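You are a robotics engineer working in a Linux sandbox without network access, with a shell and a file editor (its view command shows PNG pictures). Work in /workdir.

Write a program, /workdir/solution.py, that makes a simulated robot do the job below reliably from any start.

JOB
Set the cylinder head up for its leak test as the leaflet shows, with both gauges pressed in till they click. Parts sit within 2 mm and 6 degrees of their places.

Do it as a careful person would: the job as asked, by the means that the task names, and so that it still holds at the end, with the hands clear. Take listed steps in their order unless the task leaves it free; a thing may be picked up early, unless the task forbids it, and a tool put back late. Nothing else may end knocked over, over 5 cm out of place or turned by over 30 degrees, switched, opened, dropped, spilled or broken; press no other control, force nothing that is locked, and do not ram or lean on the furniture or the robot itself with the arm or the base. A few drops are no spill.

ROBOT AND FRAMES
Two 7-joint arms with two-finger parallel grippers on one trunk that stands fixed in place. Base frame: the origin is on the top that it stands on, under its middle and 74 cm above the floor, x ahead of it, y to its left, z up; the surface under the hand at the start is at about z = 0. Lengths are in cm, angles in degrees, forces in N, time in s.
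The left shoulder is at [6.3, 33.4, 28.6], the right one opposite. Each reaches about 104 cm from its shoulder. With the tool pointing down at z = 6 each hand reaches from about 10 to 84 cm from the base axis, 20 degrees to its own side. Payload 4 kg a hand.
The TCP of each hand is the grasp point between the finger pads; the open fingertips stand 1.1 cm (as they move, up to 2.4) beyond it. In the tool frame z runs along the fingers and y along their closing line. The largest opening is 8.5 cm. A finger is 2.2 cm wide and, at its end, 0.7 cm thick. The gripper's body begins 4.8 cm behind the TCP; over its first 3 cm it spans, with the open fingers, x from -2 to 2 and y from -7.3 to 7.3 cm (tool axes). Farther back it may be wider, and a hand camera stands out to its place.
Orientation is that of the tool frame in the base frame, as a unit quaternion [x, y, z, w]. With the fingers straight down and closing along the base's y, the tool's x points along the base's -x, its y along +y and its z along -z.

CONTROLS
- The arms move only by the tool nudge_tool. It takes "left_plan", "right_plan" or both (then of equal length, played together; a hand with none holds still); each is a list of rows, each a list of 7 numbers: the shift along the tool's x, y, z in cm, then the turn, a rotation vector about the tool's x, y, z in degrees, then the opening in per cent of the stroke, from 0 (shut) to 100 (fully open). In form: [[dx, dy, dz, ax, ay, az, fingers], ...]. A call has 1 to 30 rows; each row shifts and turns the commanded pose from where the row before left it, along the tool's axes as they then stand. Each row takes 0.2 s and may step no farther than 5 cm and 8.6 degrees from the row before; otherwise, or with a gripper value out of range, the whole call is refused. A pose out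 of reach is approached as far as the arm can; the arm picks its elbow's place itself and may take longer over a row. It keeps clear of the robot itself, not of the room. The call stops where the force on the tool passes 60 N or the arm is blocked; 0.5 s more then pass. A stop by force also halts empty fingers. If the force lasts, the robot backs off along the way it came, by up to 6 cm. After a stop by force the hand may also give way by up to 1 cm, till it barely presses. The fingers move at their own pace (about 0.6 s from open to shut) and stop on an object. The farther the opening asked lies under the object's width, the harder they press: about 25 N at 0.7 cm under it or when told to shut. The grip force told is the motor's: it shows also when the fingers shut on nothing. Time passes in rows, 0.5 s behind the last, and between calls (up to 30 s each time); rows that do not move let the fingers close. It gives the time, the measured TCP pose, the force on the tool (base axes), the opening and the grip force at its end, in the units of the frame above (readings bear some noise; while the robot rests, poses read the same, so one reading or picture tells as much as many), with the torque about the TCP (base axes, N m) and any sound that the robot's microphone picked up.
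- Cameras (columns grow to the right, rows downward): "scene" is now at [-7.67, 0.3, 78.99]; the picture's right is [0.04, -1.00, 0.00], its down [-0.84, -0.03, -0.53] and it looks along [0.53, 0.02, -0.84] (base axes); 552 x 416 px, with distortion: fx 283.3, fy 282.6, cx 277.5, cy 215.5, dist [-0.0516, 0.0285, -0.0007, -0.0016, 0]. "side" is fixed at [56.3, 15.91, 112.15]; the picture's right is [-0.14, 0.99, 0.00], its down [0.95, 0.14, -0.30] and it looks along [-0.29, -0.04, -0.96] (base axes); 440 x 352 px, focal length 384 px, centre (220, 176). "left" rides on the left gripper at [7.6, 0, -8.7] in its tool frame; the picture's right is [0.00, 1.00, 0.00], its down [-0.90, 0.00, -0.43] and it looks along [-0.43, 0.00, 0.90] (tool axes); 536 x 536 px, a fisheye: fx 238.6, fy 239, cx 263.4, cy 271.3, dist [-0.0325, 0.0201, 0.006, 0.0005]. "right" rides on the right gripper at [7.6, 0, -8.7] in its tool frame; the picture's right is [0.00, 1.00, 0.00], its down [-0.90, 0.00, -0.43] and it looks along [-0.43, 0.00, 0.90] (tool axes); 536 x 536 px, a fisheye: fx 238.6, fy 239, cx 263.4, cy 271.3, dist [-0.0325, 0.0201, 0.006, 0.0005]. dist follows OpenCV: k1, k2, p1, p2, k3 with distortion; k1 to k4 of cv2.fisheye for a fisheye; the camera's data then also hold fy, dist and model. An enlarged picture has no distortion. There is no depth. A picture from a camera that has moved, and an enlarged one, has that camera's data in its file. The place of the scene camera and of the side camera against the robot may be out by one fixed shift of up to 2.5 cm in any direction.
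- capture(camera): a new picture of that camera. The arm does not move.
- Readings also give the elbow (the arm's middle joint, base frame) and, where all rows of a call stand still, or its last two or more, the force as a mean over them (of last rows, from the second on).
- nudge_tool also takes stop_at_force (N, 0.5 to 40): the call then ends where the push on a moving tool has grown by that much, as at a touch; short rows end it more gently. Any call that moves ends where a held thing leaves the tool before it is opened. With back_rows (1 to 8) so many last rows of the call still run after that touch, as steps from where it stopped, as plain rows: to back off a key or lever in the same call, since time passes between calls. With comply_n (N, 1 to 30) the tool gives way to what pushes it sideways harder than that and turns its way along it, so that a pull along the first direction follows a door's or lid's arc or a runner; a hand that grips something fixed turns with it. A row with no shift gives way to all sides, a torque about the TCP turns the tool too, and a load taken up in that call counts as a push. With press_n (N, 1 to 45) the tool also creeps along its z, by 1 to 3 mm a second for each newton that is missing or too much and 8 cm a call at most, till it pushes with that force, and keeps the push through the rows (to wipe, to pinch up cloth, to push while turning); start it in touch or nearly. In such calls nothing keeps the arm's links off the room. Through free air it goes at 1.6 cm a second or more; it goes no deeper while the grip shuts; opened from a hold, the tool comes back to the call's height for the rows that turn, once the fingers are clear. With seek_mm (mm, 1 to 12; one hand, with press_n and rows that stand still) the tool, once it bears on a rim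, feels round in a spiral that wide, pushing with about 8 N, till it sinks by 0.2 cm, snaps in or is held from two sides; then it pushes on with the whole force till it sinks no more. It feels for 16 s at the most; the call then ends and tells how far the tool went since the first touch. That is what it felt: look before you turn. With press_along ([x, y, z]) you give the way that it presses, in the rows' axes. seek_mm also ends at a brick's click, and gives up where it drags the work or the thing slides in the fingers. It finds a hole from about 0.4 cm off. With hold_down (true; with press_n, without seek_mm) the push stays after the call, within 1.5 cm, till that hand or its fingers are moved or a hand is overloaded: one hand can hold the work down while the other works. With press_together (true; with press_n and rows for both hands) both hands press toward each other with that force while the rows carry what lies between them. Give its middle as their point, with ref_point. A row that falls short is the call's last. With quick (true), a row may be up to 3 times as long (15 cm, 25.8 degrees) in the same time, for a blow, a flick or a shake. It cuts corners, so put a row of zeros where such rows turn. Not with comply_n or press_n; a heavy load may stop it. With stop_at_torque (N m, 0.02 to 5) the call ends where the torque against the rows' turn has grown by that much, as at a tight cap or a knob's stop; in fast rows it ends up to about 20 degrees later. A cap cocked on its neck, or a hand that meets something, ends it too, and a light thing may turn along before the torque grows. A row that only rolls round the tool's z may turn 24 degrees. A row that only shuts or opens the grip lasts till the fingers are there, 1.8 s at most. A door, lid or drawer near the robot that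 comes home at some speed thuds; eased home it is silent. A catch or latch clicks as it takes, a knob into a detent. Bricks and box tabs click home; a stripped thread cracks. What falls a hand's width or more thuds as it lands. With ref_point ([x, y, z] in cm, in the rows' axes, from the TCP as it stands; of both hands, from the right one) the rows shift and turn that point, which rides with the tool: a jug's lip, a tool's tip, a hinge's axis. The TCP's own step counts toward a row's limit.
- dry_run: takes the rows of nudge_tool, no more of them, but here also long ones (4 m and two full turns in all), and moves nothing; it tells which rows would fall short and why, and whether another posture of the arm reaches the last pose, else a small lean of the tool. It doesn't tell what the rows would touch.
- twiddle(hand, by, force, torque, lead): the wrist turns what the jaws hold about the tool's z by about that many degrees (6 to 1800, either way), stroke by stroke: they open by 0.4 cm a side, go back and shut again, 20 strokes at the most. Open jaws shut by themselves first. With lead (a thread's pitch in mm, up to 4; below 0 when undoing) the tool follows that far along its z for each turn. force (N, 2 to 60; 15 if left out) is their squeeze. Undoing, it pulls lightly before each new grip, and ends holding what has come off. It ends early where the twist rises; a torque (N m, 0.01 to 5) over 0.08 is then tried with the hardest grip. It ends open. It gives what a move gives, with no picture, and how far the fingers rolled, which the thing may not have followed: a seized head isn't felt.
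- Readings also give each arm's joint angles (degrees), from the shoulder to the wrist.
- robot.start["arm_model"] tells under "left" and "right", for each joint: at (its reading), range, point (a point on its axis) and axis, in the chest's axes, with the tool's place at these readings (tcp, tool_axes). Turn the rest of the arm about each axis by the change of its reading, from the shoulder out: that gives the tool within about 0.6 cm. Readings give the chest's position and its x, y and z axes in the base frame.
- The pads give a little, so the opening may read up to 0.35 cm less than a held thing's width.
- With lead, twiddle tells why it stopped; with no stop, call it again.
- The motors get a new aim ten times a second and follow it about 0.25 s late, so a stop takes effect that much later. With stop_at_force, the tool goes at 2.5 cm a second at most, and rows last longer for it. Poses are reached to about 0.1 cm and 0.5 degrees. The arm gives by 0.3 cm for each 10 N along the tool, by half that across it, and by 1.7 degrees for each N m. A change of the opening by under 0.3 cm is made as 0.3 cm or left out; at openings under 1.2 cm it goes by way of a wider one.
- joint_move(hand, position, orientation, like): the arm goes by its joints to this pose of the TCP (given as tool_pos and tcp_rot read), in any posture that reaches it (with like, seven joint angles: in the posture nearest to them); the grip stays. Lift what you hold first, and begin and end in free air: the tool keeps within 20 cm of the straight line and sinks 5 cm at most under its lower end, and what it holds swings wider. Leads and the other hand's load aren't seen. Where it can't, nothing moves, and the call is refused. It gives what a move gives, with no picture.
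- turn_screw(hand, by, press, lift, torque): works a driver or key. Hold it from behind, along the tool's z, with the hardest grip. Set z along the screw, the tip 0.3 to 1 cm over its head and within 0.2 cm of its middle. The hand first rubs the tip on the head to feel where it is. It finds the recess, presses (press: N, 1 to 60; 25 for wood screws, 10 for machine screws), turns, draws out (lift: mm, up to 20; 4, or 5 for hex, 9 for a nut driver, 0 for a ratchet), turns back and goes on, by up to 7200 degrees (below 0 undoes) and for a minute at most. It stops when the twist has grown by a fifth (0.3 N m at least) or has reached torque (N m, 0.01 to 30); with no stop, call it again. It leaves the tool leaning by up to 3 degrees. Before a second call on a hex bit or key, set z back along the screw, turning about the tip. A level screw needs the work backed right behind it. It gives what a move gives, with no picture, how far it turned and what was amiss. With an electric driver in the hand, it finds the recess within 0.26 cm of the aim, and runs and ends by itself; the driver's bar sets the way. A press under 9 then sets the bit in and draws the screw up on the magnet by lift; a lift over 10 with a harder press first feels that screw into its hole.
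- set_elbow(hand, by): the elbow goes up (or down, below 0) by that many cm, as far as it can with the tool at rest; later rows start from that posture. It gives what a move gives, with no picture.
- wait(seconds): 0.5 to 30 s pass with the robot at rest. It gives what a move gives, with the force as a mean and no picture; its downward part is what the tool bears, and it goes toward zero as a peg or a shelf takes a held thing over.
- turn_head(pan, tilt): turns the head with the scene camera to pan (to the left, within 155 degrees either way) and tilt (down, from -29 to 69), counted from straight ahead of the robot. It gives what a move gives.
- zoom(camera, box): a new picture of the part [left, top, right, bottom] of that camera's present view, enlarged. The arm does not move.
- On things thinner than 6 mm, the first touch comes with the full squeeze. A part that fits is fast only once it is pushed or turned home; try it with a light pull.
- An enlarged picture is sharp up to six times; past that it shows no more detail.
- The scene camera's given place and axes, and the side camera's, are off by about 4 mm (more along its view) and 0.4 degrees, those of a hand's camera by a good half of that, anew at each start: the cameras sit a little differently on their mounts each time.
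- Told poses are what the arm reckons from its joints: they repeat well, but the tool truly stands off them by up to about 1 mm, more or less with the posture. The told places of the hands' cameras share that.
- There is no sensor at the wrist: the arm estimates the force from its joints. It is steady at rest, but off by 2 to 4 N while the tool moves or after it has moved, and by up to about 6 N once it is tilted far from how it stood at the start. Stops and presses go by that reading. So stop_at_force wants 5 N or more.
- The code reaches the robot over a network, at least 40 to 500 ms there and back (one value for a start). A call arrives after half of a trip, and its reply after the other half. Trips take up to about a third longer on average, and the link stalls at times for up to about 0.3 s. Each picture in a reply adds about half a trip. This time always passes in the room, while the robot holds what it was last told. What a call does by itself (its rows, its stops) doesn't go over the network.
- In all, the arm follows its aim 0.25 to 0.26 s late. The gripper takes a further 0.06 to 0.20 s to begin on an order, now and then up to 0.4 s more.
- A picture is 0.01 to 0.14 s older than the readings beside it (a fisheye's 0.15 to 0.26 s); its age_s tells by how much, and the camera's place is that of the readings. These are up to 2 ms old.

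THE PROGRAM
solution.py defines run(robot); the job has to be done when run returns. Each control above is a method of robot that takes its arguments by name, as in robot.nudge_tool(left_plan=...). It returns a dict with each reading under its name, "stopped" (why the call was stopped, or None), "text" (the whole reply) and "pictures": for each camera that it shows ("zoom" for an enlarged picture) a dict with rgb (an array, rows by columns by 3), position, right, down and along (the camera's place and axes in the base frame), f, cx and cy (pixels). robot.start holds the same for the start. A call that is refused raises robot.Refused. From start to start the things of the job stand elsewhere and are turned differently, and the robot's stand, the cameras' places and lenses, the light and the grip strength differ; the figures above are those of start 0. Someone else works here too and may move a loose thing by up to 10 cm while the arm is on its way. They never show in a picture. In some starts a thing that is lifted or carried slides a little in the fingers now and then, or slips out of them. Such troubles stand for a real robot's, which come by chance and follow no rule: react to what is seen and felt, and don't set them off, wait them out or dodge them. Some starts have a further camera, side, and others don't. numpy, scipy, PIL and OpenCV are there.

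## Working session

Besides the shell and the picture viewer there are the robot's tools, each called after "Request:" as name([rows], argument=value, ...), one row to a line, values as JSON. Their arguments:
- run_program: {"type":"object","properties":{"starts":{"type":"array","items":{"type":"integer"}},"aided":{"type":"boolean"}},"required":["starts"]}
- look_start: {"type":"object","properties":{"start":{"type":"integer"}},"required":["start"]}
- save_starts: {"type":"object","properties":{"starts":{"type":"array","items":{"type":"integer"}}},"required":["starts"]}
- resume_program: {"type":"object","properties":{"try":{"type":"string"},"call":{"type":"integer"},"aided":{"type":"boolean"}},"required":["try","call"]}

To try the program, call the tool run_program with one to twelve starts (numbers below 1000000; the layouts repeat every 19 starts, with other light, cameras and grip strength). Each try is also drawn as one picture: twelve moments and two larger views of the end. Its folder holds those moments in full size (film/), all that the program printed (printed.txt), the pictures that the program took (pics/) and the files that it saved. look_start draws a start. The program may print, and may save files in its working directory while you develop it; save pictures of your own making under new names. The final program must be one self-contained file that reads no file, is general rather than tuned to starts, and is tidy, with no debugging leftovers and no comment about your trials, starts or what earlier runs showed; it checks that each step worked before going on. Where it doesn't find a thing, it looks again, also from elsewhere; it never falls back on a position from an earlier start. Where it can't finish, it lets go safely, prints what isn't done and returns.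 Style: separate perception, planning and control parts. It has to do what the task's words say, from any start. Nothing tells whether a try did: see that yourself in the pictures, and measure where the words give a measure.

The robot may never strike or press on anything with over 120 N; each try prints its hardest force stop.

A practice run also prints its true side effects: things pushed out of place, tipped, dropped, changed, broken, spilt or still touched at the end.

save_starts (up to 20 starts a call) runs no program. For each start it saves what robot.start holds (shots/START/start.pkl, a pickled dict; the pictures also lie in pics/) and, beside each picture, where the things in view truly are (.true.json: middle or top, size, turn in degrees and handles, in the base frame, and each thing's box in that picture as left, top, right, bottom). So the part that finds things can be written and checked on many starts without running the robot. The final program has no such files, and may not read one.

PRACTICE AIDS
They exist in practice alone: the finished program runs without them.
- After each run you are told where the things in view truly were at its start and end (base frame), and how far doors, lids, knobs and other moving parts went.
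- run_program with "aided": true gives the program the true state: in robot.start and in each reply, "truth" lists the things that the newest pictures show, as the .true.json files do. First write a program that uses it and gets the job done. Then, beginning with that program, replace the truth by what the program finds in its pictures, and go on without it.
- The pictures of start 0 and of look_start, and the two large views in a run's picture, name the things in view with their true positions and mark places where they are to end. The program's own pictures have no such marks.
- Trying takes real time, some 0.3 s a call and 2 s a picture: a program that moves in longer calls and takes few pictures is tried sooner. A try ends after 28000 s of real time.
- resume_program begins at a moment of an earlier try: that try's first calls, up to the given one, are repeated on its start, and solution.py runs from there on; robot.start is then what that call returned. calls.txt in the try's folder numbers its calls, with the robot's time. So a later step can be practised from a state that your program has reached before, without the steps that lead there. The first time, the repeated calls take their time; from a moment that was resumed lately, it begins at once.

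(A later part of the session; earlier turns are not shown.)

```bash
cd /workdir; cat src/00_head.py src/10_geometry.py src/20_models.py src/30_vision.py | head -720
```

```text
"""Sets the cylinder head up for its leak test.

The leaflet's order is kept: four intake valves, four exhaust valves, two
dowels, the test plate, two gauges.  Each part is found in the hand cameras'
pictures by fitting its outline, gripped, measured again in the hand against
its place, put in with a guarded move and checked in a last picture.

Lengths are in cm, angles in degrees, forces in N.  A pose is a 4 x 4 matrix.
The file has four parts: geometry and models, perception, planning, control.
"""
import copy
import functools
from dataclasses import dataclass, field, replace

import cv2
import numpy as np
from scipy.spatial.transform import Rotation


# =============================================================================
# Geometry
# =============================================================================

X, Y, Z = np.eye(3)


def dot(a, b):
    return np.einsum("...i,...i->...", a, b)


def norm(v):
    return np.sqrt(dot(v, v))


def largest(v):
    return functools.reduce(np.maximum, np.moveaxis(v, -1, 0))


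def unit(v):
    v = np.asarray(v, float)
    return v / (norm(v)[..., None] + 1e-12)


def angle(a, b):
    return np.degrees(np.arccos(np.clip(dot(unit(a), unit(b)), -1, 1)))


def turn(axis, degrees):
    """Rotation matrices about a unit axis, for one angle or many."""
    return Rotation.from_rotvec(np.radians(degrees)[..., None] * np.asarray(axis, float)).as_matrix()


def rotvec(rotation):
    return Rotation.from_matrix(rotation).as_rotvec(degrees=True)


def pose(place=np.zeros(3), rotation=np.eye(3)):
    """One pose, or a stack of them."""
    place, rotation = np.asarray(place, float), np.asarray(rotation, float)
    matrix = np.zeros(np.broadcast_shapes(place.shape[:-1], rotation.shape[:-2]) + (4, 4))
    matrix[..., :3, :3], matrix[..., :3, 3], matrix[..., 3, 3] = rotation, place, 1
    return matrix


def small_pose(six):
    """The pose for a shift and a rotation vector."""
    return pose(six[..., :3], Rotation.from_rotvec(six[..., 3:], degrees=True).as_matrix())


def inverse(matrix):
    back = np.swapaxes(matrix[..., :3, :3], -1, -2)
    return pose(-(back @ matrix[..., :3, 3:])[..., 0], back)


def carry(matrix, points):
    """Points moved by a pose; a stack of poses gives a stack of point sets."""
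    shift = matrix[:3, 3] if matrix.ndim == 2 else matrix[..., None, :3, 3]
    return np.asarray(points, float) @ np.swapaxes(matrix[..., :3, :3], -1, -2).copy() + shift


def shifted(matrix, shift):
    return pose(matrix[..., :3, 3] + shift, matrix[..., :3, :3])


def frame(z, towards_x=(0.8, 0.6, 0.01)):
    """A rotation whose z is given and whose x lies as near to towards_x as it can."""
    z = unit(z)
    y = unit(np.cross(z, towards_x))
    return np.stack([np.cross(y, z), y, z], -1)


def least_turn(start, end):
    """The smallest rotation that takes one direction to another."""
    return turn(unit(np.cross(start, end)), angle(start, end))


def between(a, b, share):
    turned = Rotation.from_rotvec(share * rotvec(a[:3, :3].T @ b[:3, :3]), degrees=True)
    return pose(a[:3, 3] + share * (b[:3, 3] - a[:3, 3]), a[:3, :3] @ turned.as_matrix())


def gap(a, b):
    """How far two poses are apart, as a length and an angle."""
    return norm(a[:3, 3] - b[:3, 3]), norm(rotvec(a[:3, :3].T @ b[:3, :3]))


def spread(low, high, step):
    return np.linspace(low, high, max(2, int(np.ceil(abs(high - low) / step)) + 1))


def grid(*axes):
    return np.stack(np.meshgrid(*axes, indexing="ij"), -1).reshape(-1, len(axes))


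def circle(middle, radius):
    return middle + radius * turn(Z, np.arange(0, 360, 30)) @ X


def slab(start, way, low, high):
    """Where a line enters and leaves the space between two bounds."""
    way = np.where(np.abs(way) < 1e-9, 1e-9, way)
    a, b = (low - start) / way, (high - start) / way
    return np.minimum(a, b), np.maximum(a, b)


@dataclass
class Box:
    """A box between two corners that are given in the frame of a pose."""
    low: tuple
    high: tuple
    where: np.ndarray = field(default_factory=pose)

    def at(self, where):
        return type(self)(self.low, self.high, where @ self.where)

    def grown(self, by):
        return type(self)(np.subtract(self.low, by), np.add(self.high, by), self.where)

    def bounds(self):
        """The middle and half sides of an upright box around it."""
        half = np.abs(self.where[:3, :3]) @ np.subtract(self.high, self.low) / 2
        return carry(self.where, np.add(self.low, self.high) / 2), half

    def edges(self):
        """The ends of its twelve edges, in its own frame."""
        corners = grid(*zip(self.low, self.high))
        return [(corners[i], corners[i + step]) for step in (1, 2, 4) for i in range(8) if not i & step]

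    def excess(self, local):
        return np.maximum(self.low - local, local - self.high)

    def passage(self, start, way):
        enter, leave = slab(start, way, self.low, self.high)
        return largest(enter), -largest(-leave)

    def distance(self, points):
        over = self.excess(carry(inverse(self.where), points))
        return norm(np.maximum(over, 0)) + np.minimum(largest(over), 0)

    def hides(self, points, eye):
        """Whether the line of sight from the eye to each point passes through it."""
        back = inverse(self.where)
        start = carry(back, eye)
        enter, leave = self.passage(start, carry(back, points) - start)
        return (enter < leave) & (enter < 1) & (leave > 0)

    def skin(self, step):
        """Points on its surface."""
        points = grid(*[spread(a, b, step) for a, b in zip(self.low, self.high)])
        outer = (np.isclose(points, self.low) | np.isclose(points, self.high)).any(1)
        return carry(self.where, points[outer])


class Cylinder(Box):
    """The cylinder along z that fills a box centred on that axis."""

    def excess(self, local):
        z = local[..., 2]
        return np.stack([norm(local[..., :2]) - self.high[0], np.maximum(self.low[2] - z, z - self.high[2])], -1)

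    def passage(self, start, way):
        place, run = start[..., :2], way[..., :2]
        square = dot(run, run) + 1e-12
        middle = -dot(place, run) / square
        half = np.sqrt(np.maximum(middle ** 2 - (dot(place, place) - self.high[0] ** 2) / square, 0))
        enter, leave = slab(start[..., 2], way[..., 2], self.low[2], self.high[2])
        return np.maximum(enter, middle - half), np.minimum(leave, middle + half)

    def skin(self, step):
        radius = self.high[0]
        a, z = grid(spread(0, 2 * np.pi, min(step / radius, 1.6))[1:], spread(self.low[2], self.high[2], step)).T
        return carry(self.where, np.stack([radius * np.cos(a), radius * np.sin(a), z], -1))


def cylinder(radius, low, high, where=pose()):
    return Cylinder((-radius, -radius, low), (radius, radius, high), where)


def block(half_x, half_y, low, high, where=pose()):
    return Box((-half_x, -half_y, low), (half_x, half_y, high), where)


def clearance(points, solids, enough=5.0):
    """Each point's distance from the nearest solid, counted up to `enough`."""
    flat = points.reshape(-1, 3)
    nearest, columns = np.full(len(flat), float(enough)), flat.T.copy()
    for solid in solids:
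        middle, half = solid.bounds()
        near = np.flatnonzero(np.abs(columns[2] - middle[2]) < half[2] + enough)
        for i in (1, 0):
            near = near[np.abs(columns[i, near] - middle[i]) < half[i] + enough]
        if len(near):
            nearest[near] = np.minimum(nearest[near], solid.distance(flat[near]))
    return nearest.reshape(points.shape[:-1])


def hidden(points, eye, solids):
    result = np.zeros(points.shape[:-1], bool)
    for solid in solids:
        result |= solid.hides(points, eye)
    return result


# =============================================================================
# Models: the shapes of the job's things and of the robot's hand
# =============================================================================
# A shape has solids, for collisions and for what it hides, and an outline:
# points on its edges, each with a tangent, a polarity (1: brighter to the left
# of the tangent as seen from above, -1: darker, 0: either) and a group.  A shape
# counts as seen only where each of its groups is.

def ring(x, y, z, radius, polarity, count, group=0):
    a = np.linspace(0, 2 * np.pi, count, endpoint=False)
    c, s, one = np.cos(a), np.sin(a), np.ones(count)
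    return np.stack([x + radius * c, y + radius * s, z * one, -s, c, 0 * one, polarity * one, group * one], 1)


def line(a, b, polarity, count, group=0):
    points = np.linspace(a, b, count + 2)[1:-1]
    return np.hstack([points, np.tile([*unit(np.subtract(b, a)), polarity, group], (count, 1))])


def polygon(corners, polarity, step, groups):
    sides = zip(corners, np.roll(corners, -1, 0), groups)
    return np.vstack([line(a, b, polarity, int(norm(np.subtract(b, a)) / step), group) for a, b, group in sides])


def rectangle(half_x, half_y, z, polarity, step, groups=(0, 0, 0, 0)):
    return polygon([(half_x * i, half_y * j, z) for i, j in ((1, -1), (1, 1), (-1, 1), (-1, -1))],
                   polarity, step, groups)


class Rigid:
    """A shape whose edges are the same from wherever it is seen."""

    def __init__(self, name, solids, edges, covers=(), middle=0.0):
        self.name, self.solids, self.covers, self.middle = name, solids, covers, middle * Z
        self.edges = np.vstack(edges)
        self.groups = np.unique(self.edges[:, 7])

    def outline(self, eyes, every=1):
        """Points, tangents, polarity, group and visibility as seen from each eye (N x 1 x 3)."""
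        edges = self.edges[::every]
        points = np.broadcast_to(edges[:, :3], (len(eyes), len(edges), 3))
        return points, edges[:, 3:6], edges[:, 6], edges[:, 7], ~hidden(points, eyes, self.covers)


class Turned:
    """A shape turned about its z, which rises from the end that goes in first.

    rims: (radius, z, slopes of the two faces that meet there, polarity, count, group);
    a slope is the angle of the face's normal above the level.
    flanks: (radius, z, radius, z, count, group), cones whose sides show against the background.
    """

    def __init__(self, name, sections, rims, flanks):
        self.name, self.sections = name, sections
        self.solids = [cylinder(*section) for section in sections]
        self.radius, _, self.length = sections[-1]
        self.covers = [self.solids[-1].grown(-0.14)]
        self.middle = self.length / 2 * Z
        self.rims = np.array([(r, z, low, high, polarity, group, a) for r, z, low, high, polarity, count, group in rims
                              for a in np.linspace(0, 2 * np.pi, count, endpoint=False)])
        self.flanks = np.array([(r, z, (r0 - r1) / (z1 - z0), group, side) for r0, z0, r1, z1, count, group in flanks
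                                for side in (1, -1) for r, z in np.linspace((r0, z0), (r1, z1), count)])
        self.groups = np.union1d(self.rims[:, 5], self.flanks[:, 3])

    def outline(self, eyes, every=1):
        away, height, bearing = norm(eyes[..., :2]), eyes[..., 2], np.arctan2(eyes[..., 1], eyes[..., 0])

        r, z, low, high, polarity, rim_group, a = self.rims[::every].T
        c, s, one = np.cos(a + bearing), np.sin(a + bearing), np.ones_like(away)
        rim_points, rim_tangents = np.stack([r * c, r * s, z * one], -1), np.stack([-s, c, 0 * c], -1)
        facing = [np.cos(slope) * (away * np.cos(a) - r) + np.sin(slope) * (height - z) > 0
                  for slope in np.radians([low, high])]

        r, z, taper, flank_group, side = self.flanks[::every].T
        cosine = (r - taper * (height - z)) / (away + 1e-9)
        a = bearing + side * np.arccos(np.clip(cosine, -1, 1))
        c, s = np.cos(a), np.sin(a)
        flank_points = np.stack([r * c, r * s, z * one], -1)
        flank_tangents = np.stack([-taper * c, -taper * s, np.ones_like(c)], -1)

        points = np.concatenate([rim_points, flank_points], 1)
        visible = np.concatenate([facing[0] | facing[1], np.abs(cosine) < 0.9], 1)
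        return (points, np.concatenate([rim_tangents, flank_tangents], 1), np.r_[polarity, 0 * r],
                np.r_[rim_group, flank_group], visible & ~hidden(points, eyes, self.covers))


def valve(name, radius):
    return Turned(name, [(0.28, 0, 8.8), (0.7, 7.8, 8.8), (radius, 8.4, 8.8)],
                  rims=[(radius, 8.79, 0, 90, 0, 40, 1), (radius, 8.5, -90, 0, 0, 24, 1),
                        (0.25, 0.02, -90, -5, 0, 12, 2)],
                  flanks=[(0.265, 0.5, 0.265, 3.4, 12, 2), (0.265, 3.7, 0.265, 6.8, 12, 0)])


INTAKE, EXHAUST = valve("intake valve", 1.6), valve("exhaust valve", 1.35)

TWIN = {INTAKE: EXHAUST, EXHAUST: INTAKE}

DOWEL = Turned("dowel", [(0.58, 0, 2.6)],
               rims=[(0.45, 2.6, 45, 90, 0, 20, 0), (0.58, 2.47, 0, 45, 0, 20, 0),
                     (0.45, 0.0, -90, -45, 0, 20, 0), (0.58, 0.13, -45, 0, 0, 20, 0)],
               flanks=[(0.58, 0.3, 0.58, 2.3, 12, 1)])

GAUGE = Turned("gauge", [(0.48, 0, 1.4), (0.85, 1.4, 2.4), (2.1, 2.4, 4.6)],
               rims=[(1.85, 4.61, 85, 90, 1, 40, 0), (2.08, 4.4, 0, 45, 0, 32, 0),
                     (2.08, 2.6, -45, 0, 0, 32, 1), (0.47, 0.1, -45, 0, 0, 8, 1)],
               flanks=[(2.08, 2.8, 2.08, 4.2, 8, 1), (0.47, 0.2, 0.47, 1.2, 5, 1)])

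# The head's frame lies on the table under its middle, x towards the intake side.
DECK, SEAT, GUIDE = 10.6, 10.24, 8.17
SEATS = {shape: [(x, y) for y in (-7.55, -3.45, 3.45, 7.55)] for shape, x in ((INTAKE, 2.05), (EXHAUST, -2.05))}
DOWEL_HOLES = [(4.0, -11.4), (-4.0, 11.4)]
HEAD = Rigid("cylinder head", [block(6.55, 12.55, 0, DECK), block(7.5, 14, 0, 1.6)],
             [rectangle(6.55, 12.5, DECK, 1, 0.45)]
             + [ring(x, y, DECK, 0.7, -1, 20) for x, y in DOWEL_HOLES]
             + [ring(x, y, SEAT, shape.radius + 0.16, -1, 24, 1) for shape in SEATS for x, y in SEATS[shape]]
             + [ring(0, y, DECK, 4.67, -1, 30, 1) for y in (-5.5, 5.5)], middle=DECK)

# What shows of a valve guide in an empty seat, in the frame of the valve that belongs there.
EMPTY_SEAT = Rigid("empty seat", [], [ring(0, 0, GUIDE - 1.6, radius, 0, 24) for radius in (0.7, 0.45)], middle=GUIDE - 1.6)

# The plate's frame lies in its underside, y along its length.
BOSSES, BOSS_TOP = [(0, -6.2), (0, 6.2)], 2.6
CLEAR_SHEET, HANDLE = block(5.6, 12.6, 0, 1.0), block(2.5, 1.0, 1.0, 4.5)
PLATE = Rigid("test plate",
              [CLEAR_SHEET] + [cylinder(1.05, 1, BOSS_TOP, pose((x, y, 0))) for x, y in BOSSES] + [HANDLE],
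              [rectangle(5.6, 12.6, 1.0, 0, 1.0), rectangle(2.47, 0.97, 4.4, 0, 0.5, [1] * 4)]
              + [ring(x, y, BOSS_TOP, r, polarity, 30, 2) for x, y in BOSSES for r, polarity in ((1.05, 1), (0.635, -1))]
              + [ring(0, y, 0.08, r, polarity, 30, 3) for y in (-5.5, 5.5) for r, polarity in ((5.12, -1), (4.76, 1))]
              + [ring(x, y, 1.0, 0.645, 0, 12) for x, y in DOWEL_HOLES],
              covers=[HANDLE.grown(-0.15)], middle=1.0)
< truncated lines 354-424 >
... to them
# =============================================================================

def camera_pose(picture):
    u, _, v = np.linalg.svd(np.stack([picture["right"], picture["down"], picture["along"]], 1))
    return pose(picture["position"], u @ v)


def zoom_boxes(lens, camera, points, tiles):
    """Boxes in a fisheye picture whose enlargements together just show these points."""
    local = carry(inverse(camera), points)
    flat = np.clip(local[:, :2] / np.maximum(local[:, 2:], 0.5), (-1.0, -1.3), (1.0, 0.9))
    middle, half = (flat.min(0) + flat.max(0)) / 2, max(np.ptp(flat, axis=0).max() / 2 / tiles, 0.19)
    for tile in grid(np.arange(tiles), np.arange(tiles)):
        window = middle + half * (1.85 * (tile - (tiles - 1) / 2) + grid([-1, 0, 1], [-1, 0, 1]).reshape(3, 3, 2))
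        radius = norm(window)[..., None] + 1e-9
        pixels = window / radius * np.arctan(radius) * lens["f"] + (lens["cx"], lens["cy"])
        box = [pixels[0, :, 0].max(), pixels[:, 0, 1].max(), pixels[2, :, 0].min(), pixels[:, 2, 1].min()]
        yield [int(value) for value in np.clip(np.round(box), 0, lens["rgb"].shape[0])]


def stitch(pictures):
    """One picture out of overlapping enlargements that were taken from the same place."""
    if len(pictures) == 1:
        return pictures[0]
    f = np.mean([p["f"] for p in pictures])
    lows = np.array([-np.array([p["cx"], p["cy"]]) / p["f"] for p in pictures])
    highs = lows + [np.array(p["rgb"].shape[1::-1]) / p["f"] for p in pictures]
    centre = -f * np.sort(lows, 0)[int(len(pictures) ** 0.5) - 1]
    size = (f * np.sort(highs, 0)[-int(len(pictures) ** 0.5)] + centre).astype(int)
    total = 0
    for p, low in zip(pictures, lows):
        weight = np.outer(*[np.bartlett(n) + 1e-3 for n in p["rgb"].shape[:2]])[..., None]
        warp = np.c_[f / p["f"] * np.eye(2), f * low + centre + (f / p["f"] - 1) / 2]
        total = total + cv2.warpAffine(np.dstack([p["rgb"] * weight, weight]), warp, tuple(size.tolist()),
                                       borderMode=cv2.BORDER_REPLICATE)
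    return dict(pictures[0], rgb=np.round(total[..., :3] / total[..., 3:]).astype(np.uint8),
                f=f, cx=centre[0], cy=centre[1])


def sample(image, pixels):
    """The image's values at pixels (N x M x 2), zero outside it."""
    pixels = np.clip(pixels, -9, 9999).astype(np.float32)
    return np.concatenate([cv2.remap(image, pixels[i:i + 30000], None, cv2.INTER_LINEAR)
                           for i in range(0, len(pixels), 30000)])


class View:
    """An enlarged picture, with its camera's pose, the solids of the robot in it and the colour of bare metal."""

    def __init__(self, picture, camera, robot=(), metal=200.0):
        self.picture, self.camera, self.metal, self.f = picture, camera, metal, picture["f"]
        self.centre = np.array([picture["cx"], picture["cy"]]) - 0.5
        self.rgb = cv2.GaussianBlur(picture["rgb"].astype(np.float32), (0, 0), 0.7)
        self.robot = [solid for solid in robot if self.may_show(solid)]
        self.attention, self.maps = 1.0, {}

    def but(self, **changes):
        view = copy.copy(self)
        vars(view).update(changes, maps={})
        return view

    def may_show(self, solid):
        middle, half = solid.bounds()
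        local, size = carry(inverse(self.camera), middle), np.array(self.rgb.shape[1::-1])
        spans = np.degrees(np.arctan(norm(size) / 2 / self.f) + np.arcsin(min(norm(half) / norm(local), 1)))
        return angle(local, np.r_[size / 2 - self.centre, self.f]) < 1.2 * spans or norm(local) < norm(half)

    def moved(self, move):
        """The same picture as taken from a slightly different pose of the hand."""
        return self.but(camera=move @ self.camera, robot=[solid.at(move) for solid in self.robot])

    def reddened(self):
        """The same view with red as white and all else dark."""
        red, green = self.rgb[..., :1], self.rgb[..., 1:2]
        grey = 128 + 120 * np.tanh(10 * (red - green) / (red + green + 20))
        return self.but(rgb=cv2.GaussianBlur(np.repeat(grey, 3, 2), (0, 0), 0.7))

    def without(self, things):
        """The same view, with the grain blind to the edges that these things explain."""
        attention = np.ones(self.rgb.shape[:2], np.uint8)
        for thing in things:
            for solid in thing.solids():
                if thing.shape is LEAFLET or isinstance(solid, Cylinder):
                    patches = [solid.grown(0.1).skin(1.0)]
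                else:
                    patches = [carry(solid.where, np.linspace(a, b, 9)) for a, b in solid.edges()]
                for patch in patches:
                    patch = patch[carry(inverse(self.camera), patch)[:, 2] > 3]
                    if len(patch):
                        hull = cv2.convexHull(self.project(patch).round().astype(np.int32))
                        cv2.fillConvexPoly(attention, hull, 0)
                        cv2.polylines(attention, [hull], True, 0, 25 if thing.shape is LEAFLET else 7)
        return self.but(attention=attention[..., None])

    def pixels(self, local):
        """Where points given in the camera's frame are in the picture."""
        return local[..., :2] / np.maximum(local[..., 2:], 0.1) * self.f + self.centre

    def project(self, points):
        return self.pixels(carry(inverse(self.camera), points))

    def inside(self, pixels, border=3):
        half = np.array(self.rgb.shape[1::-1]) / 2
        return largest(np.abs(pixels - half) - half) < -border

    def scale(self, point):
        """Pixels to the cm at a point."""
        return self.f / max(carry(inverse(self.camera), point)[2], 1.0)

    def colours(self, points, screens=()):
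        """The colours of those points that show."""
        pixels = self.project(points)
        shown = self.inside(pixels) & ~hidden(points, self.camera[:3, 3], self.robot + list(screens))
        return sample(self.rgb, pixels[None])[0, shown]

    def grain(self, pixels, blur):
        """How clearly the edges within `blur` pixels run one way, as a vector at twice their angle, and their amount."""
        if not self.maps:
            image = np.log(self.rgb + 25)
            gx, gy = (cv2.Sobel(image, cv2.CV_32F, i, 1 - i, scale=1 / 8) for i in (1, 0))
            xx, yy, xy = dot(gx, gx) / 3, dot(gy, gy) / 3, dot(gx, gy) / 3
            floor = max(6 * np.median((xx + yy)[::4, ::4]), 0.012 ** 2)
            self.maps[0] = np.dstack([xx - yy, 2 * xy, xx + yy]) / (xx + yy + 8 * floor)[..., None] * self.attention
        sigma = 2 ** (np.clip(round(2 * np.log2(blur)), 0, 9).item() / 2)
        shrink = max(1, int(sigma / 1.4))
        if sigma not in self.maps:
            smooth = cv2.resize(self.maps[0], None, fx=1 / shrink, fy=1 / shrink, interpolation=cv2.INTER_AREA)
            smooth = cv2.GaussianBlur(smooth, (0, 0), sigma / shrink)
            self.maps[sigma] = smooth / (smooth[..., 2:] + 0.03 + 0.15 / sigma)
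        return sample(self.maps[sigma], (pixels + 0.5) / shrink - 0.5)

    def edges(self, pixels, normals, polarity, reach):
        """The offset along each normal to the likeliest edge within reach, and that edge's weight."""
        offsets = np.arange(-np.ceil(reach) - 2, np.ceil(reach) + 2.5)
        line_ = pixels[:, None] + offsets[:, None] * normals[:, None]
        along = normals[:, None, ::-1] * (1, -1)
        left, centre, right = (sample(self.rgb, line_ + k * along) for k in (-2, 0, 2))
        profile = (left + centre + right) / 3
        step = profile[:, 2:] - profile[:, :-2]
        strength = (norm(step) - 0.6 * norm(right - left)[:, 1:-1]) / (profile[:, 1:-1].sum(-1) + 75) * 3 ** 0.5
        strength = np.where(step.sum(-1) * polarity[:, None] < 0, 0, strength)
        before, here, after = strength[:, :-2], strength[:, 1:-1], strength[:, 2:]
        offsets = offsets[2:-2] + 0.5 * (before - after) / np.minimum(before - 2 * here + after, -1e-6)
        weight = np.where((here >= before) & (here > after) & (here > 0.025), here / (np.abs(here) + 0.05), 0)
        best = np.argmax(weight * np.exp(-1.5 * (offsets / reach) ** 2), 1)[:, None]
        return np.take_along_axis(offsets, best, 1)[:, 0], np.take_along_axis(weight, best, 1)[:, 0]


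def trace(view, shape, poses, screens=(), every=1, camera=None):
    """A shape's outline in a view for each of a stack of poses."""
    camera = view.camera if camera is None else camera
    points, tangents, polarity, group, visible = shape.outline(carry(inverse(poses), camera[None, :3, 3]), every)
    to_camera = inverse(camera) @ poses
    pixels = view.pixels(carry(to_camera, points))
    along = view.pixels(carry(to_camera, points + 0.01 * tangents)) - pixels
    visible = visible & view.inside(pixels)
    if len(screens):
        visible &= ~hidden(carry(poses, points), camera[:3, 3], screens)
    return points, pixels, unit(along[..., ::-1] * (1, -1)), polarity, group, visible


def rough_scores(views, shape, poses, blur, screens=(), every=3):
    """How well the outline at each pose runs along the pictures' edges, to within `blur` cm."""
    scores, middle = [], carry(poses, shape.middle[None]).mean((0, 1))
    for chunk in np.array_split(poses, 1 + len(poses) // 1500):
        total = seen = 0
        for view in views:
            _, pixels, normals, _, group, visible = trace(view, shape, chunk, screens, every)
            grain, (nx, ny) = view.grain(pixels, blur * view.scale(middle)), np.moveaxis(normals, -1, 0)
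            members = (group[:, None] == shape.groups).astype(float)
            total = total + (visible * (grain[..., 0] * (nx * nx - ny * ny) + grain[..., 1] * 2 * nx * ny)) @ members
            seen = seen + visible @ members
        spare = 0.1 * len(views) * members.sum(0) + 1e-6
        overall = total.sum(1) / (seen + spare).sum(1)
        scores.append((overall + ((total + spare * overall[:, None]) / (seen + spare)).min(1)) / 2)
    return np.concatenate(scores)


def distinct(shape, poses, scores, apart, count):
    """The best poses, none of which lies within `apart` cm of a better one."""
    order = np.argsort(-scores)
    marks = carry(poses[order], np.array([shape.middle, 0 * Z] if isinstance(shape, Turned) else 5 * np.eye(3)))
    free, chosen = np.ones(len(order), bool), []
    while free.any() and len(chosen) < count:
        best = np.argmax(free)
        chosen.append(order[best])
        free &= norm(marks - marks[best]).max(1) > apart
    return poses[chosen], scores[chosen]


def about_middle(shape, six):
    """A small move of a shape, in its own axes and about its middle."""
    return pose(shape.middle) @ small_pose(six) @ pose(-shape.middle)


def climb(views, shape, seeds, blur, freedom, screens=(), keep=60):
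    """The best poses near the best seeds, found by trying ever smaller random moves."""
    random = np.random.default_rng(0)
    poses = seeds[np.argsort(-rough_scores(views, shape, seeds, blur, (), 5))[:100 * keep]]
    poses, _ = distinct(shape, poses, rough_scores(views, shape, poses, blur, screens), 3 * blur, keep)
    for share in (1.0, 0.7, 0.45, 0.3):
        moves = random.normal(size=(40 * len(poses), 6)) * freedom * share
        moves[::40] = 0
        tried = np.repeat(poses, 40, 0) @ about_middle(shape, moves)
        scores = rough_scores(views, shape, tried, blur * share, screens).reshape(-1, 40)
        poses = tried.reshape(-1, 40, 4, 4)[np.arange(len(scores)), scores.argmax(1)]
        poses, scores = distinct(shape, poses, scores.max(1), 3 * blur, max(3, int(keep * share)))
    return poses


def match(view, shape, where, screens, reach, camera=None):
    """The visible outline points that have an edge within `reach` cm, with where it is."""
    points, pixels, normals, polarity, group, visible = trace(
        view, shape, where[None], view.robot + list(screens), camera=camera)
    visible, scale = visible[0], view.scale(carry(where, shape.middle))
    points, pixels, normals, group = points[0, visible], pixels[0, visible], normals[0, visible], group[visible]
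    offsets = weights = np.zeros(0)
    if visible.any():
        offsets, weights = view.edges(pixels, normals, polarity[visible], max(2.0, reach * scale))
    return points, pixels + offsets[:, None] * normals, normals, weights, offsets / scale, group, scale


def align(arrange, sightings, doubt, reaches):
    """Finds the small corrections that lay outlines on the pictures' edges.

    sightings: (view, shape, screens); arrange(x): (camera pose, shape pose) for each of them;
    doubt: how far each correction may be expected to go.
    """
    x = np.zeros(len(doubt))
    for reach in reaches:
        matches = [match(view, shape, where, screens, reach, camera)
                   for (view, shape, screens), (camera, where) in zip(sightings, arrange(x))]
        weights = np.concatenate([m[3] for m in matches])

        def misfit(x):
            return np.concatenate([
                np.sum((view.pixels(carry(inverse(camera) @ where, m[0])) - m[1]) * m[2], -1) / m[6]
                for (view, _, _), (camera, where), m in zip(sightings, arrange(x), matches)])

        error, start = misfit(x), x.copy()
        slope = np.stack([(misfit(x + 1e-3 * step) - error) * 1e3 for step in np.eye(len(x))], 1)
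        for width in (1.0, 0.6, 0.4, 0.3, 0.3):
            now = error + slope @ (x - start)
            trust = weights / (1 + (now / (width * reach)) ** 2) / (2 * max(reach, 0.1)) ** 2
            x = x - np.linalg.solve(slope.T * trust @ slope + np.diag(1 / doubt ** 2),
                                    slope.T @ (trust * now) + x / doubt ** 2)
    return x


def support(views, shape, where, screens=(), within=0.1):
    """The share of the visible outline that lies on edges, judged mostly by its worst group."""
    found = [match(view, shape, where, screens, within) for view in views]
    hits = np.concatenate([(m[3] > 0) & (np.abs(m[4]) < max(within, 1 / m[6])) for m in found])
    group = np.concatenate([m[5] for m in found])
    spare = 4 + 6 * len(views)
    overall = hits.sum() / (len(hits) + spare)
    shares = [(hits[group == g].sum() + spare * overall) / (np.sum(group == g) + spare) for g in shape.groups]
    return (overall + np.min(shares)) / 2


def fit(views, shape, guess, doubt, screens=(), reaches=(0.4, 0.25, 0.15, 0.1), about=None):
    """The thing of that shape that fits the pictures best near a guessed pose.

    The doubt is a shift and a turn in the frame `about`, or else at the shape's middle in its own axes.
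    """
    about = guess @ pose(shape.middle) if about is None else about
    rest = inverse(about) @ guess

    def arrange(x):
        where = about @ small_pose(x) @ rest
        return [(view.camera, where) for view in views]

    x = align(arrange, [(view, shape, screens) for view in views], np.asarray(doubt, float), reaches)
    where = arrange(x)[0][1]
    return Thing(shape, where, support(views, shape, where, screens, max(reaches[-1], 0.06)))
```

```bash
cd /workdir; cat src/40_finding.py src/70_robot.py
```

```text
# =============================================================================
# Perception: finding the things of the job
# =============================================================================

SURE, FAINT = 0.62, 0.4     # the support that a new thing needs to count as found, and one that is expected there


def best_of(things):
    return max(things, key=lambda thing: thing.score)


def flat_poses(low, high, step, yaws):
    x, y, yaw = grid(spread(low[0], high[0], step), spread(low[1], high[1], step), yaws).T
    return pose(np.stack([x, y, 0 * x], 1), turn(Z, yaw))


def screens_of(things):
    """The solids that are bulky enough to hide what is behind them."""
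    return [solid.grown(-0.12) for thing in things
            for solid in (thing.solids(opaque=True) if thing.shape in (HEAD, PLATE) else thing.solids()[-1:])]


def find_fixture(views, shape, low, high, things):
    """The best fit of a large thing that stands flat on the bench between two corners, beside the known things."""
    screens = screens_of(things)
    views = [view.but() for view in views] + [view.reddened() for view in views if shape in HOLES]
    seeds = flat_poses(low, high, 1.5, np.arange(-30, 31, 6) if shape is LEAFLET else np.arange(-90, 90, 7.5))
    seeds = seeds[clearance(carry(seeds, shape.edges[::4, :3]), solids_of(things), 1).min(1) > -0.7]
    poses = climb(views, shape, seeds, 0.8, (1, 1, 0, 0, 0, 4), screens, keep=20)[:4]
    return best_of(fit(views, shape, guess, (1, 1, 0.02, 0.05, 0.05, 3), screens, (0.8, 0.5, 0.35)) for guess in poses)


def calibrate(views, head):
    """The correction of a hand camera's mount, and the head, from views of the head in different poses.

    The head is tried both ways round: its intake seats are the wider ones.
    """
    doubt, results = np.array([0.2, 0.2, 0.2, 0.3, 0.3, 0.3, 0.5, 0.5, 0.03, 0.05, 0.05, 1.0]), []
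    for guess in head.pose @ pose(rotation=turn(Z, [0, 180])):
        def arrange(x):
            return [(view.camera @ small_pose(x[:6]), guess @ about_middle(HEAD, x[6:])) for view in views]

        x = align(arrange, [(view, HEAD, ()) for view in views], doubt, (0.6, 0.4, 0.3, 0.2, 0.1, 0.06))
        score = np.mean([support([view], HEAD, view.camera @ inverse(camera) @ where, within=0.08)
                         for view, (camera, where) in zip(views, arrange(x))])
        results.append((small_pose(x[:6]), Thing(HEAD, arrange(x)[0][1], score)))
    return max(results, key=lambda result: result[1].score)


def deck_colour(views, head):
    points = carry(head.pose, grid([-5.8, 5.8], spread(-10, 10, 2), [DECK]))
    return np.median(np.vstack([view.colours(points) for view in views]), 0)


def resting_places(middle, reach, step, solids):
    """Points around a place on the bench and on the solids' tops."""
    places = grid(spread(-reach, reach, step), spread(-reach, reach, step), [0])
    places = places[norm(places) < reach] + middle * (1, 1, 0)
    found = [places]
    for solid in solids:
        back = inverse(solid.where)
        enter, leave = solid.passage(carry(back, places + 50 * Z), back[:3, :3] @ -Z)
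        found.append((places + (50 - enter)[:, None] * Z)[enter < leave])
    places = np.vstack(found)
    places = places[places[:, 2] < middle[2] + 4]
    return places[clearance(places + 0.3 * Z, solids, 1) > 0.1]


def rods(views, middle, reach, solids):
    """Points in free space where the edges in all views agree on a straight line, and its direction there."""
    points = grid(spread(-reach, reach, 0.4), spread(-reach, reach, 0.4), np.arange(0.5, 7, 0.4)) + middle

    def grain(view, points):
        return view.grain(view.project(points)[:, None], 0.3 * view.scale(middle))[:, 0, :2]

    strength = sum(norm(grain(view, points)) for view in views)
    points = points[np.argsort(-strength)[:len(points) // 6]]
    points = points[clearance(points, solids, 1) > 0.15]
    planes = strength = 0
    for view in views:
        vector, flat = grain(view, points), (view.project(points) - view.centre) / view.f
        across = np.arctan2(vector[:, 1], vector[:, 0]) / 2
        across = np.stack([np.cos(across), np.sin(across)], 1)
        normal = unit(np.c_[across, -np.sum(across * flat, 1)]) @ view.camera[:3, :3].T
        planes = planes + norm(vector)[:, None, None] ** 2 * normal[:, :, None] * normal[:, None]
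        strength = strength + norm(vector) ** 2
    misfit, directions = np.linalg.eigh(planes)
    order = np.argsort(25 * misfit[:, 0] - strength)
    _, first = np.unique(np.floor(points[order] / 1.2), axis=0, return_index=True)
    chosen = order[np.sort(first)[:1000]]
    return points[chosen], directions[chosen, :, 0]


def busy(views, points, blur, share):
    """The share of the points around which the views show the most edges."""
    strength = sum(view.grain(view.project(points)[:, None], blur * view.scale(points.mean(0)))[:, 0, 2]
                   for view in views)
    return points[np.argsort(-strength)[:int(share * len(points)) + 1]]


def guesses(views, shape, middle, reach, things):
    """Likely poses of a part that is in no hole: standing, upside down, lying or leaning."""
    solids, screens = solids_of(thing for thing in things if isinstance(thing.shape, Rigid)), screens_of(things)
    views = [view.without(things) for view in views]
    if shape is PLATE:
        places = resting_places(middle, reach, 1.3, solids)
        seeds = pose(places[:, None], turn(Z, np.arange(0, 180, 7.5))).reshape(-1, 4, 4)
        return climb(views, shape, seeds, 0.7, (0.8, 0.8, 0.6, 4, 4, 4), keep=20)
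    places, half, free = resting_places(middle, reach, 0.35, solids), shape.length / 2, (0.3, 0.3, 0.4, 5, 5, 0)
    middles = busy(views, places + shape.length * Z, shape.radius, 0.25) - half * Z
    families = [(pose(middles - half * Z), free, 20), (pose(middles + half * Z, turn(X, 180)), free, 10)]
    rise, height, girth = (0.13, 0.85, 0.3) if shape in SEATS else (0.0, shape.radius, shape.radius)
    middles = busy(views, places + height * Z, girth, 0.08)
    ways = unit(turn(Z, np.arange(0, 180 if shape is DOWEL else 360, 12 if shape in SEATS else 22.5)) @ X + rise * Z)
    families.append((np.concatenate([pose(middles - half * way, frame(way, Z)) for way in ways]), (0, .3, .4, 5, 0, 0), 25))
    if shape in SEATS:
        points, ways = rods(views, middle, reach, solids)
        steep = (np.abs(ways[:, 2]) > 0.25) | (points[:, 2] > 1.6)
        families.append((np.concatenate([pose(points - along * side * ways, frame(side * ways))[steep]
                                         for side in (1, -1) for along in np.arange(1, 7, 0.7)]), free, 30))
    return np.concatenate([climb(views, shape, seeds, 0.3, freedom, screens, keep) for seeds, freedom, keep in families])


def overlap(a, b):
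    """How deep one thing's core lies in the other."""
    def depth(a, b):
        core = np.linspace((0, 0, 0.3), 2 * a.shape.middle - 0.3 * Z, 12)
        return 0.3 - clearance(carry(a.pose, core), b.solids(), 1).min()
    return max(depth(a, b), depth(b, a))


def holes_of(things):
    return [hole for thing in things if thing.shape in HOLES for hole in carry(thing.pose, HOLES[thing.shape])]


def hole_of(part, things):
    """The bottom of the hole in a board that a part stands in, if it does."""
    foot = part.middle - part.shape.middle[2] * part.axis * (np.sign(part.axis[2]) if part.shape is DOWEL else 1)
    return next((hole for hole in holes_of(things) if norm(hole - foot) < 0.8), None)


def is_taken(part, things):
    """Whether another part is already known to be there."""
    rivals = [thing for thing in things if isinstance(thing.shape, Turned) or thing.shape is part.shape]
    return any(overlap(part, thing) > 0.4 for thing in rivals)


def is_borne(part, things):
    """Whether a part could be at rest there: not inside a fixture, and not far from what might bear it."""
    skin = carry(part.pose, skin_of(part.shape, 0.6))
    fixed = [thing for thing in things if isinstance(thing.shape, Rigid) and thing.shape is not LEAFLET]
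    lowest = skin[:, 2].min()
    ports = [cylinder(1.5, 5, DECK, thing.pose @ pose((x, y, 0)))
             for thing in fixed if thing.shape is HEAD for seats in SEATS.values() for x, y in seats]
    in_hole = hole_of(part, things) is not None or clearance(part.pose[:3, 3], ports) < 0
    nearest = clearance(skin, solids_of(fixed), 2).min()
    leaflet = clearance(skin, solids_of(thing for thing in things if thing.shape is LEAFLET), 2)
    return lowest > -0.5 and np.median(leaflet) > 1.0 and (in_hole or nearest > -0.5 and min(lowest, nearest) < 0.7)


def settled(part, things):
    """The part's pose let down exactly into its hole or onto the bench, where it all but lies or stands there."""
    shape, axis, hole = part.shape, part.axis, hole_of(part, things)
    if shape is PLATE:
        return part.pose
    if hole is not None:
        middle = part.middle * (1, 1, 0) + hole[2] * Z + shape.middle
        return pose(middle, frame(Z if shape is DOWEL else axis)) @ pose(-shape.middle)
    lying = Thing(shape, pose(rotation=frame(Z, axis + 1e-6 * X)) @ lying_pose(shape))
    for way, height, within in ((lying.axis, lying.middle[2], 4),
                                (np.sign(axis[2]) * Z, shape.length / 2, 2 + 12 / shape.length ** 1.5)):
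        if angle(axis, way) < within and abs(part.middle[2] - height) < 0.3:
            middle = part.middle * (1, 1, 0) + height * Z
            return pose(middle, least_turn(axis, way) @ part.pose[:3, :3]) @ pose(-shape.middle)
    return part.pose


def shine(views, part, screens):
    """From 1 for a valve of bright steel to -1 for a blued one."""
    points = carry(part.pose, np.vstack([np.linspace(0.6 * Z, 8.2 * Z, 16), circle(8.8 * Z, 0.8)]))
    screens = screens + [part.solids()[-1].grown(-0.03)]
    warmth = np.concatenate([view.colours(points, screens) / view.metal @ (4, 0, -3) for view in views])
    return np.clip((np.percentile(warmth, 70) - 0.45) / 0.3, -1, 1) if len(warmth) else 0.0


def refit(views, shapes, guess, things, tries=8):
    """The likeliest part of these alike shapes near a guessed pose."""
    screens, random = screens_of(things), np.random.default_rng(0)
    doubt, found = np.array([0.4, 0.4, 0.4, 5, 5, 3]), []
    for attempt in range(tries):
        shape = shapes[attempt % len(shapes)]
        if attempt >= len(shapes):
            if not 0.25 < best_of(found).score < 0.8:
                break
            guess = best_of(found).pose @ about_middle(shape, 0.7 * doubt * random.normal(size=6))
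        part = fit(views, shape, guess, doubt, screens)
        part.score -= 0.25 * (not is_borne(part, things)) + is_taken(part, things)
        found.append(part)
    if len(shapes) == 1:
        return best_of(found)
    intake, exhaust = (best_of(part for part in found if part.shape is shape) for shape in (INTAKE, EXHAUST))
    lead = intake.score - exhaust.score + 0.12 * shine(views, best_of(found), screens)
    return replace(intake if lead > 0 else exhaust, score=best_of(found).score, margin=abs(lead))


def sift(views, shapes, poses, things):
    """The sure parts near guessed poses; the best ones are taken first, and rule out what they overlap."""
    found = []
    for part in sorted([refit(views, shapes, guess, things, len(shapes)) for guess in poses], key=lambda p: -p.score):
        if part.score > 0.3 and not is_taken(part, found):
            part = refit(views, shapes, part.pose, things + found, 12)
            if part.score > SURE:
                found.append(replace(part, pose=settled(part, things)))
    return found


def find_parts(views, wanted, middle, reach, things):
    """Parts of alike shapes around a place, beside the things that are known; `wanted` tells how many of each.

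    Parts on top of the head are looked for only around a place that is up there.
    """
    shapes = list(wanted)
    holes = [pose(hole) for hole in holes_of(things) if shapes[0] is not PLATE and norm((hole - middle)[:2]) < reach]
    found = sift(views, shapes, holes, things)
    for shape in shapes + shapes[:1]:
        if len(found) < sum(wanted.values()):
            parts = sift(views, shapes, guesses(views, shape, middle, reach, things + found), things + found)
            found += [part for part in parts if part.middle[2] < middle[2] + 9.5]
    return found


def spot(view, part, things):
    """A known part as one close view shows it; its height and lean are trusted more than its place."""
    return fit([view], part.shape, part.pose, (0.3, 0.3, 0.04, 0.7, 0.7, 3), screens_of(things), about=pose(part.middle))


def register(view, thing, screens):
    """The view with its camera set right by a thing whose place is known, and how well that shows in it."""
    shifts = grid(spread(-0.36, 0.36, 0.06), spread(-0.36, 0.36, 0.06), [0])
    scores = rough_scores([view], thing.shape, shifted(thing.pose, shifts), 0.05, view.robot + screens, 1)
    doubt, likeliest = (0.2, 0.2, 0.06, 0.1, 0.1, 0.3), shifts[np.argmax(scores - 0.3 * dot(shifts, shifts))]
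    seen = best_of(fit([view], thing.shape, shifted(thing.pose, shift), doubt, screens, (0.12, 0.1, 0.06))
                   for shift in (0 * Z, likeliest))
    return view.moved(thing.pose @ inverse(seen.pose)) if seen.score > FAINT else view, seen.score


def in_hand(views, shape, guess, pads):
    """A held part near where it was last seen; failing that, after it has slid and turned between the pads."""
    doubt, random = np.array([0.3, 0.1, 0.3, 2, 5, 2]), np.random.default_rng(0)
    best = fit(views, shape, guess, doubt * (0.3 if len(views) == 1 else 0.7), (), (0.3, 0.2, 0.1, 0.06), about=pads)
    for scatter in (1, 2.5, 6):
        if best.score > 0.7:
            break
        moves = small_pose(random.normal(size=(int(600 * scatter), 6)) * scatter * doubt * (1, 0.2, 1, 0.5, 1.5, 0.5))
        seeds = pads @ moves @ inverse(pads) @ guess
        scores = sum(rough_scores([view], shape, seeds, 0.12, view.robot, 1) for view in views)
        slid = best_of(fit(views, shape, seed, doubt, (), (0.3, 0.2, 0.1, 0.06), about=pads)
                       for seed in distinct(shape, seeds, scores, 0.3, 8)[0])
        if slid.score > best.score + 0.08:
            best = slid
    return best


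def in_place(views, shape, home, highest, screens):
    """The part that stands at its home or straight over it; the first view looks down on it."""
    found = [fit(views, shape, shifted(home, height * Z), (0.08, 0.08, 0.3, 1, 1, 0.5), screens, (0.25, 0.15, 0.1, 0.06))
             for height in spread(0, highest, 0.4)]
    best = max(found, key=lambda part: part.score - 0.15 * (part.pose[2, 3] > home[2, 3] + 0.2))
    if shape in SEATS and fit(views[:1], EMPTY_SEAT, home, (0.1, 0.1, 0.02, 0.1, 0.1, 0.1), (), (0.15, 0.08)).score > 0.55:
        best.score = 0.0
    return best

# =============================================================================
# Control: the robot's hands and cameras
# =============================================================================

class Trouble(Exception):
    """A step did not work; the job looks again, first around the place given, and goes on from what it finds."""

    def __init__(self, what, where=None):
        super().__init__(what)
        self.where = where


class Body:
    """The robot's controls in terms of poses, with its newest readings."""

    def __init__(self, robot):
        self.robot, self.readings, self.clicks = robot, dict(robot.start), 0
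        self.arms = {hand: Arm(robot.start, hand) for hand in HANDS}
        pictures = robot.start["pictures"]
        self.lenses = {hand: pictures.get(hand) or robot.capture(camera=hand)["pictures"][hand] for hand in HANDS}
        self.told_mount = {hand: inverse(self.tool(hand)) @ camera_pose(self.lenses[hand]) for hand in HANDS}
        self.mount, self.metal = dict(self.told_mount), dict.fromkeys(HANDS, 200.0)
        self.asked = {hand: min(self.opening(hand), STROKE) for hand in HANDS}

    def call(self, control, **arguments):
        try:
            reply = getattr(self.robot, control)(**arguments)
        except self.robot.Refused as refusal:
            raise Trouble(f"{control} was refused: {refusal}") from refusal
        self.readings.update(reply)
        self.clicks += any(sound in str(reply.get("heard")) for sound in ("snap", "click"))
        return reply

    def tool(self, hand):
        return pose(self.readings[hand + "_tool_pos"], Rotation.from_quat(self.readings[hand + "_tcp_rot"]).as_matrix())

    def posture(self, hand):
        return np.array(self.readings[hand + "_joint angles"])

    def opening(self, hand):
        return self.readings[hand + "_opening"]

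    def solids(self, hand, body=HAND_BODY):
        return [solid.at(self.tool(hand)) for solid in finger_solids(self.opening(hand)) + body]

    def rows(self, hand, legs):
        """The rows that take the tool in straight lines through poses, each with its own step."""
        rows, last = [], self.tool(hand)
        for end, step in legs:
            start, (length, turned) = last, gap(last, end)
            count = int(max(length / step, turned / min(8.0, 4 * step))) + 1
            for i in range(count):
                now = between(start, end, (i + 1) / count)
                move, last = inverse(last) @ now, now
                rows.append([*move[:3, 3].tolist(), *rotvec(move[:3, :3]).tolist(), 100 * self.asked[hand] / STROKE])
        return rows

    def slide(self, hand, *legs, force):
        """Goes through (pose, step) in straight lines, till the push has grown by a force; tells whether it came to the end."""
        rows = self.rows(hand, legs)
        for first in range(0, len(rows), 30):
            if self.call("nudge_tool", **{hand + "_plan": rows[first:first + 30]}, stop_at_force=force)["stopped"]:
                break
        length, turned = gap(self.tool(hand), legs[-1][0])
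        return length < 0.3 and turned < 2.5

    def set_opening(self, hand, width):
        self.asked[hand] = float(np.clip(width, 0, STROKE))
        self.call("nudge_tool", **{hand + "_plan": [[0, 0, 0, 0, 0, 0, 100 * self.asked[hand] / STROKE]]})

    def swing(self, hand, space, tool, posture):
        """Goes to a pose by the joints along a free path; tells whether it got there."""
        arm = self.arms[hand]
        way = space.path(arm.exact(posture, tool))
        for posture in way or ():
            goal = tool if posture is way[-1] else arm.chain(posture)[1][0]
            try:
                reply = self.call("joint_move", hand=hand, position=goal[:3, 3].tolist(), like=posture.tolist(),
                                  orientation=Rotation.from_matrix(goal[:3, :3]).as_quat().tolist())
            except Trouble:
                return False
            if reply["stopped"]:
                raise Trouble(f"the {hand} arm was stopped: {reply['stopped']}", self.tool(hand)[:3, 3])
        return way is not None

    def rest(self, hand):
        """Waits till the arm has stopped swaying."""
        for _ in range(5):
            before = self.tool(hand)
            self.call("wait", seconds=0.5)
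            length, turned = gap(before, self.tool(hand))
            if length < 0.025 and turned < 0.08:
                break

    def view(self, hand, points, tiles=1, margin=0.0):
        """An enlarged picture of some points from that hand's camera, with the arm at rest."""
        points = (points[:, None] + margin * np.vstack([np.eye(3), -np.eye(3)])).reshape(-1, 3)
        boxes = zoom_boxes(self.lenses[hand], self.tool(hand) @ self.mount[hand], points, tiles)
        picture = stitch([self.call("zoom", camera=hand, box=box)["pictures"]["zoom"] for box in boxes])
        own = [solid.grown(0.06) for solid in self.solids(hand, [PALM]) + self.solids(other(hand))]
        return View(picture, camera_pose(picture) @ inverse(self.told_mount[hand]) @ self.mount[hand],
                    own + [arm.column for arm in self.arms.values()], self.metal[hand])
```

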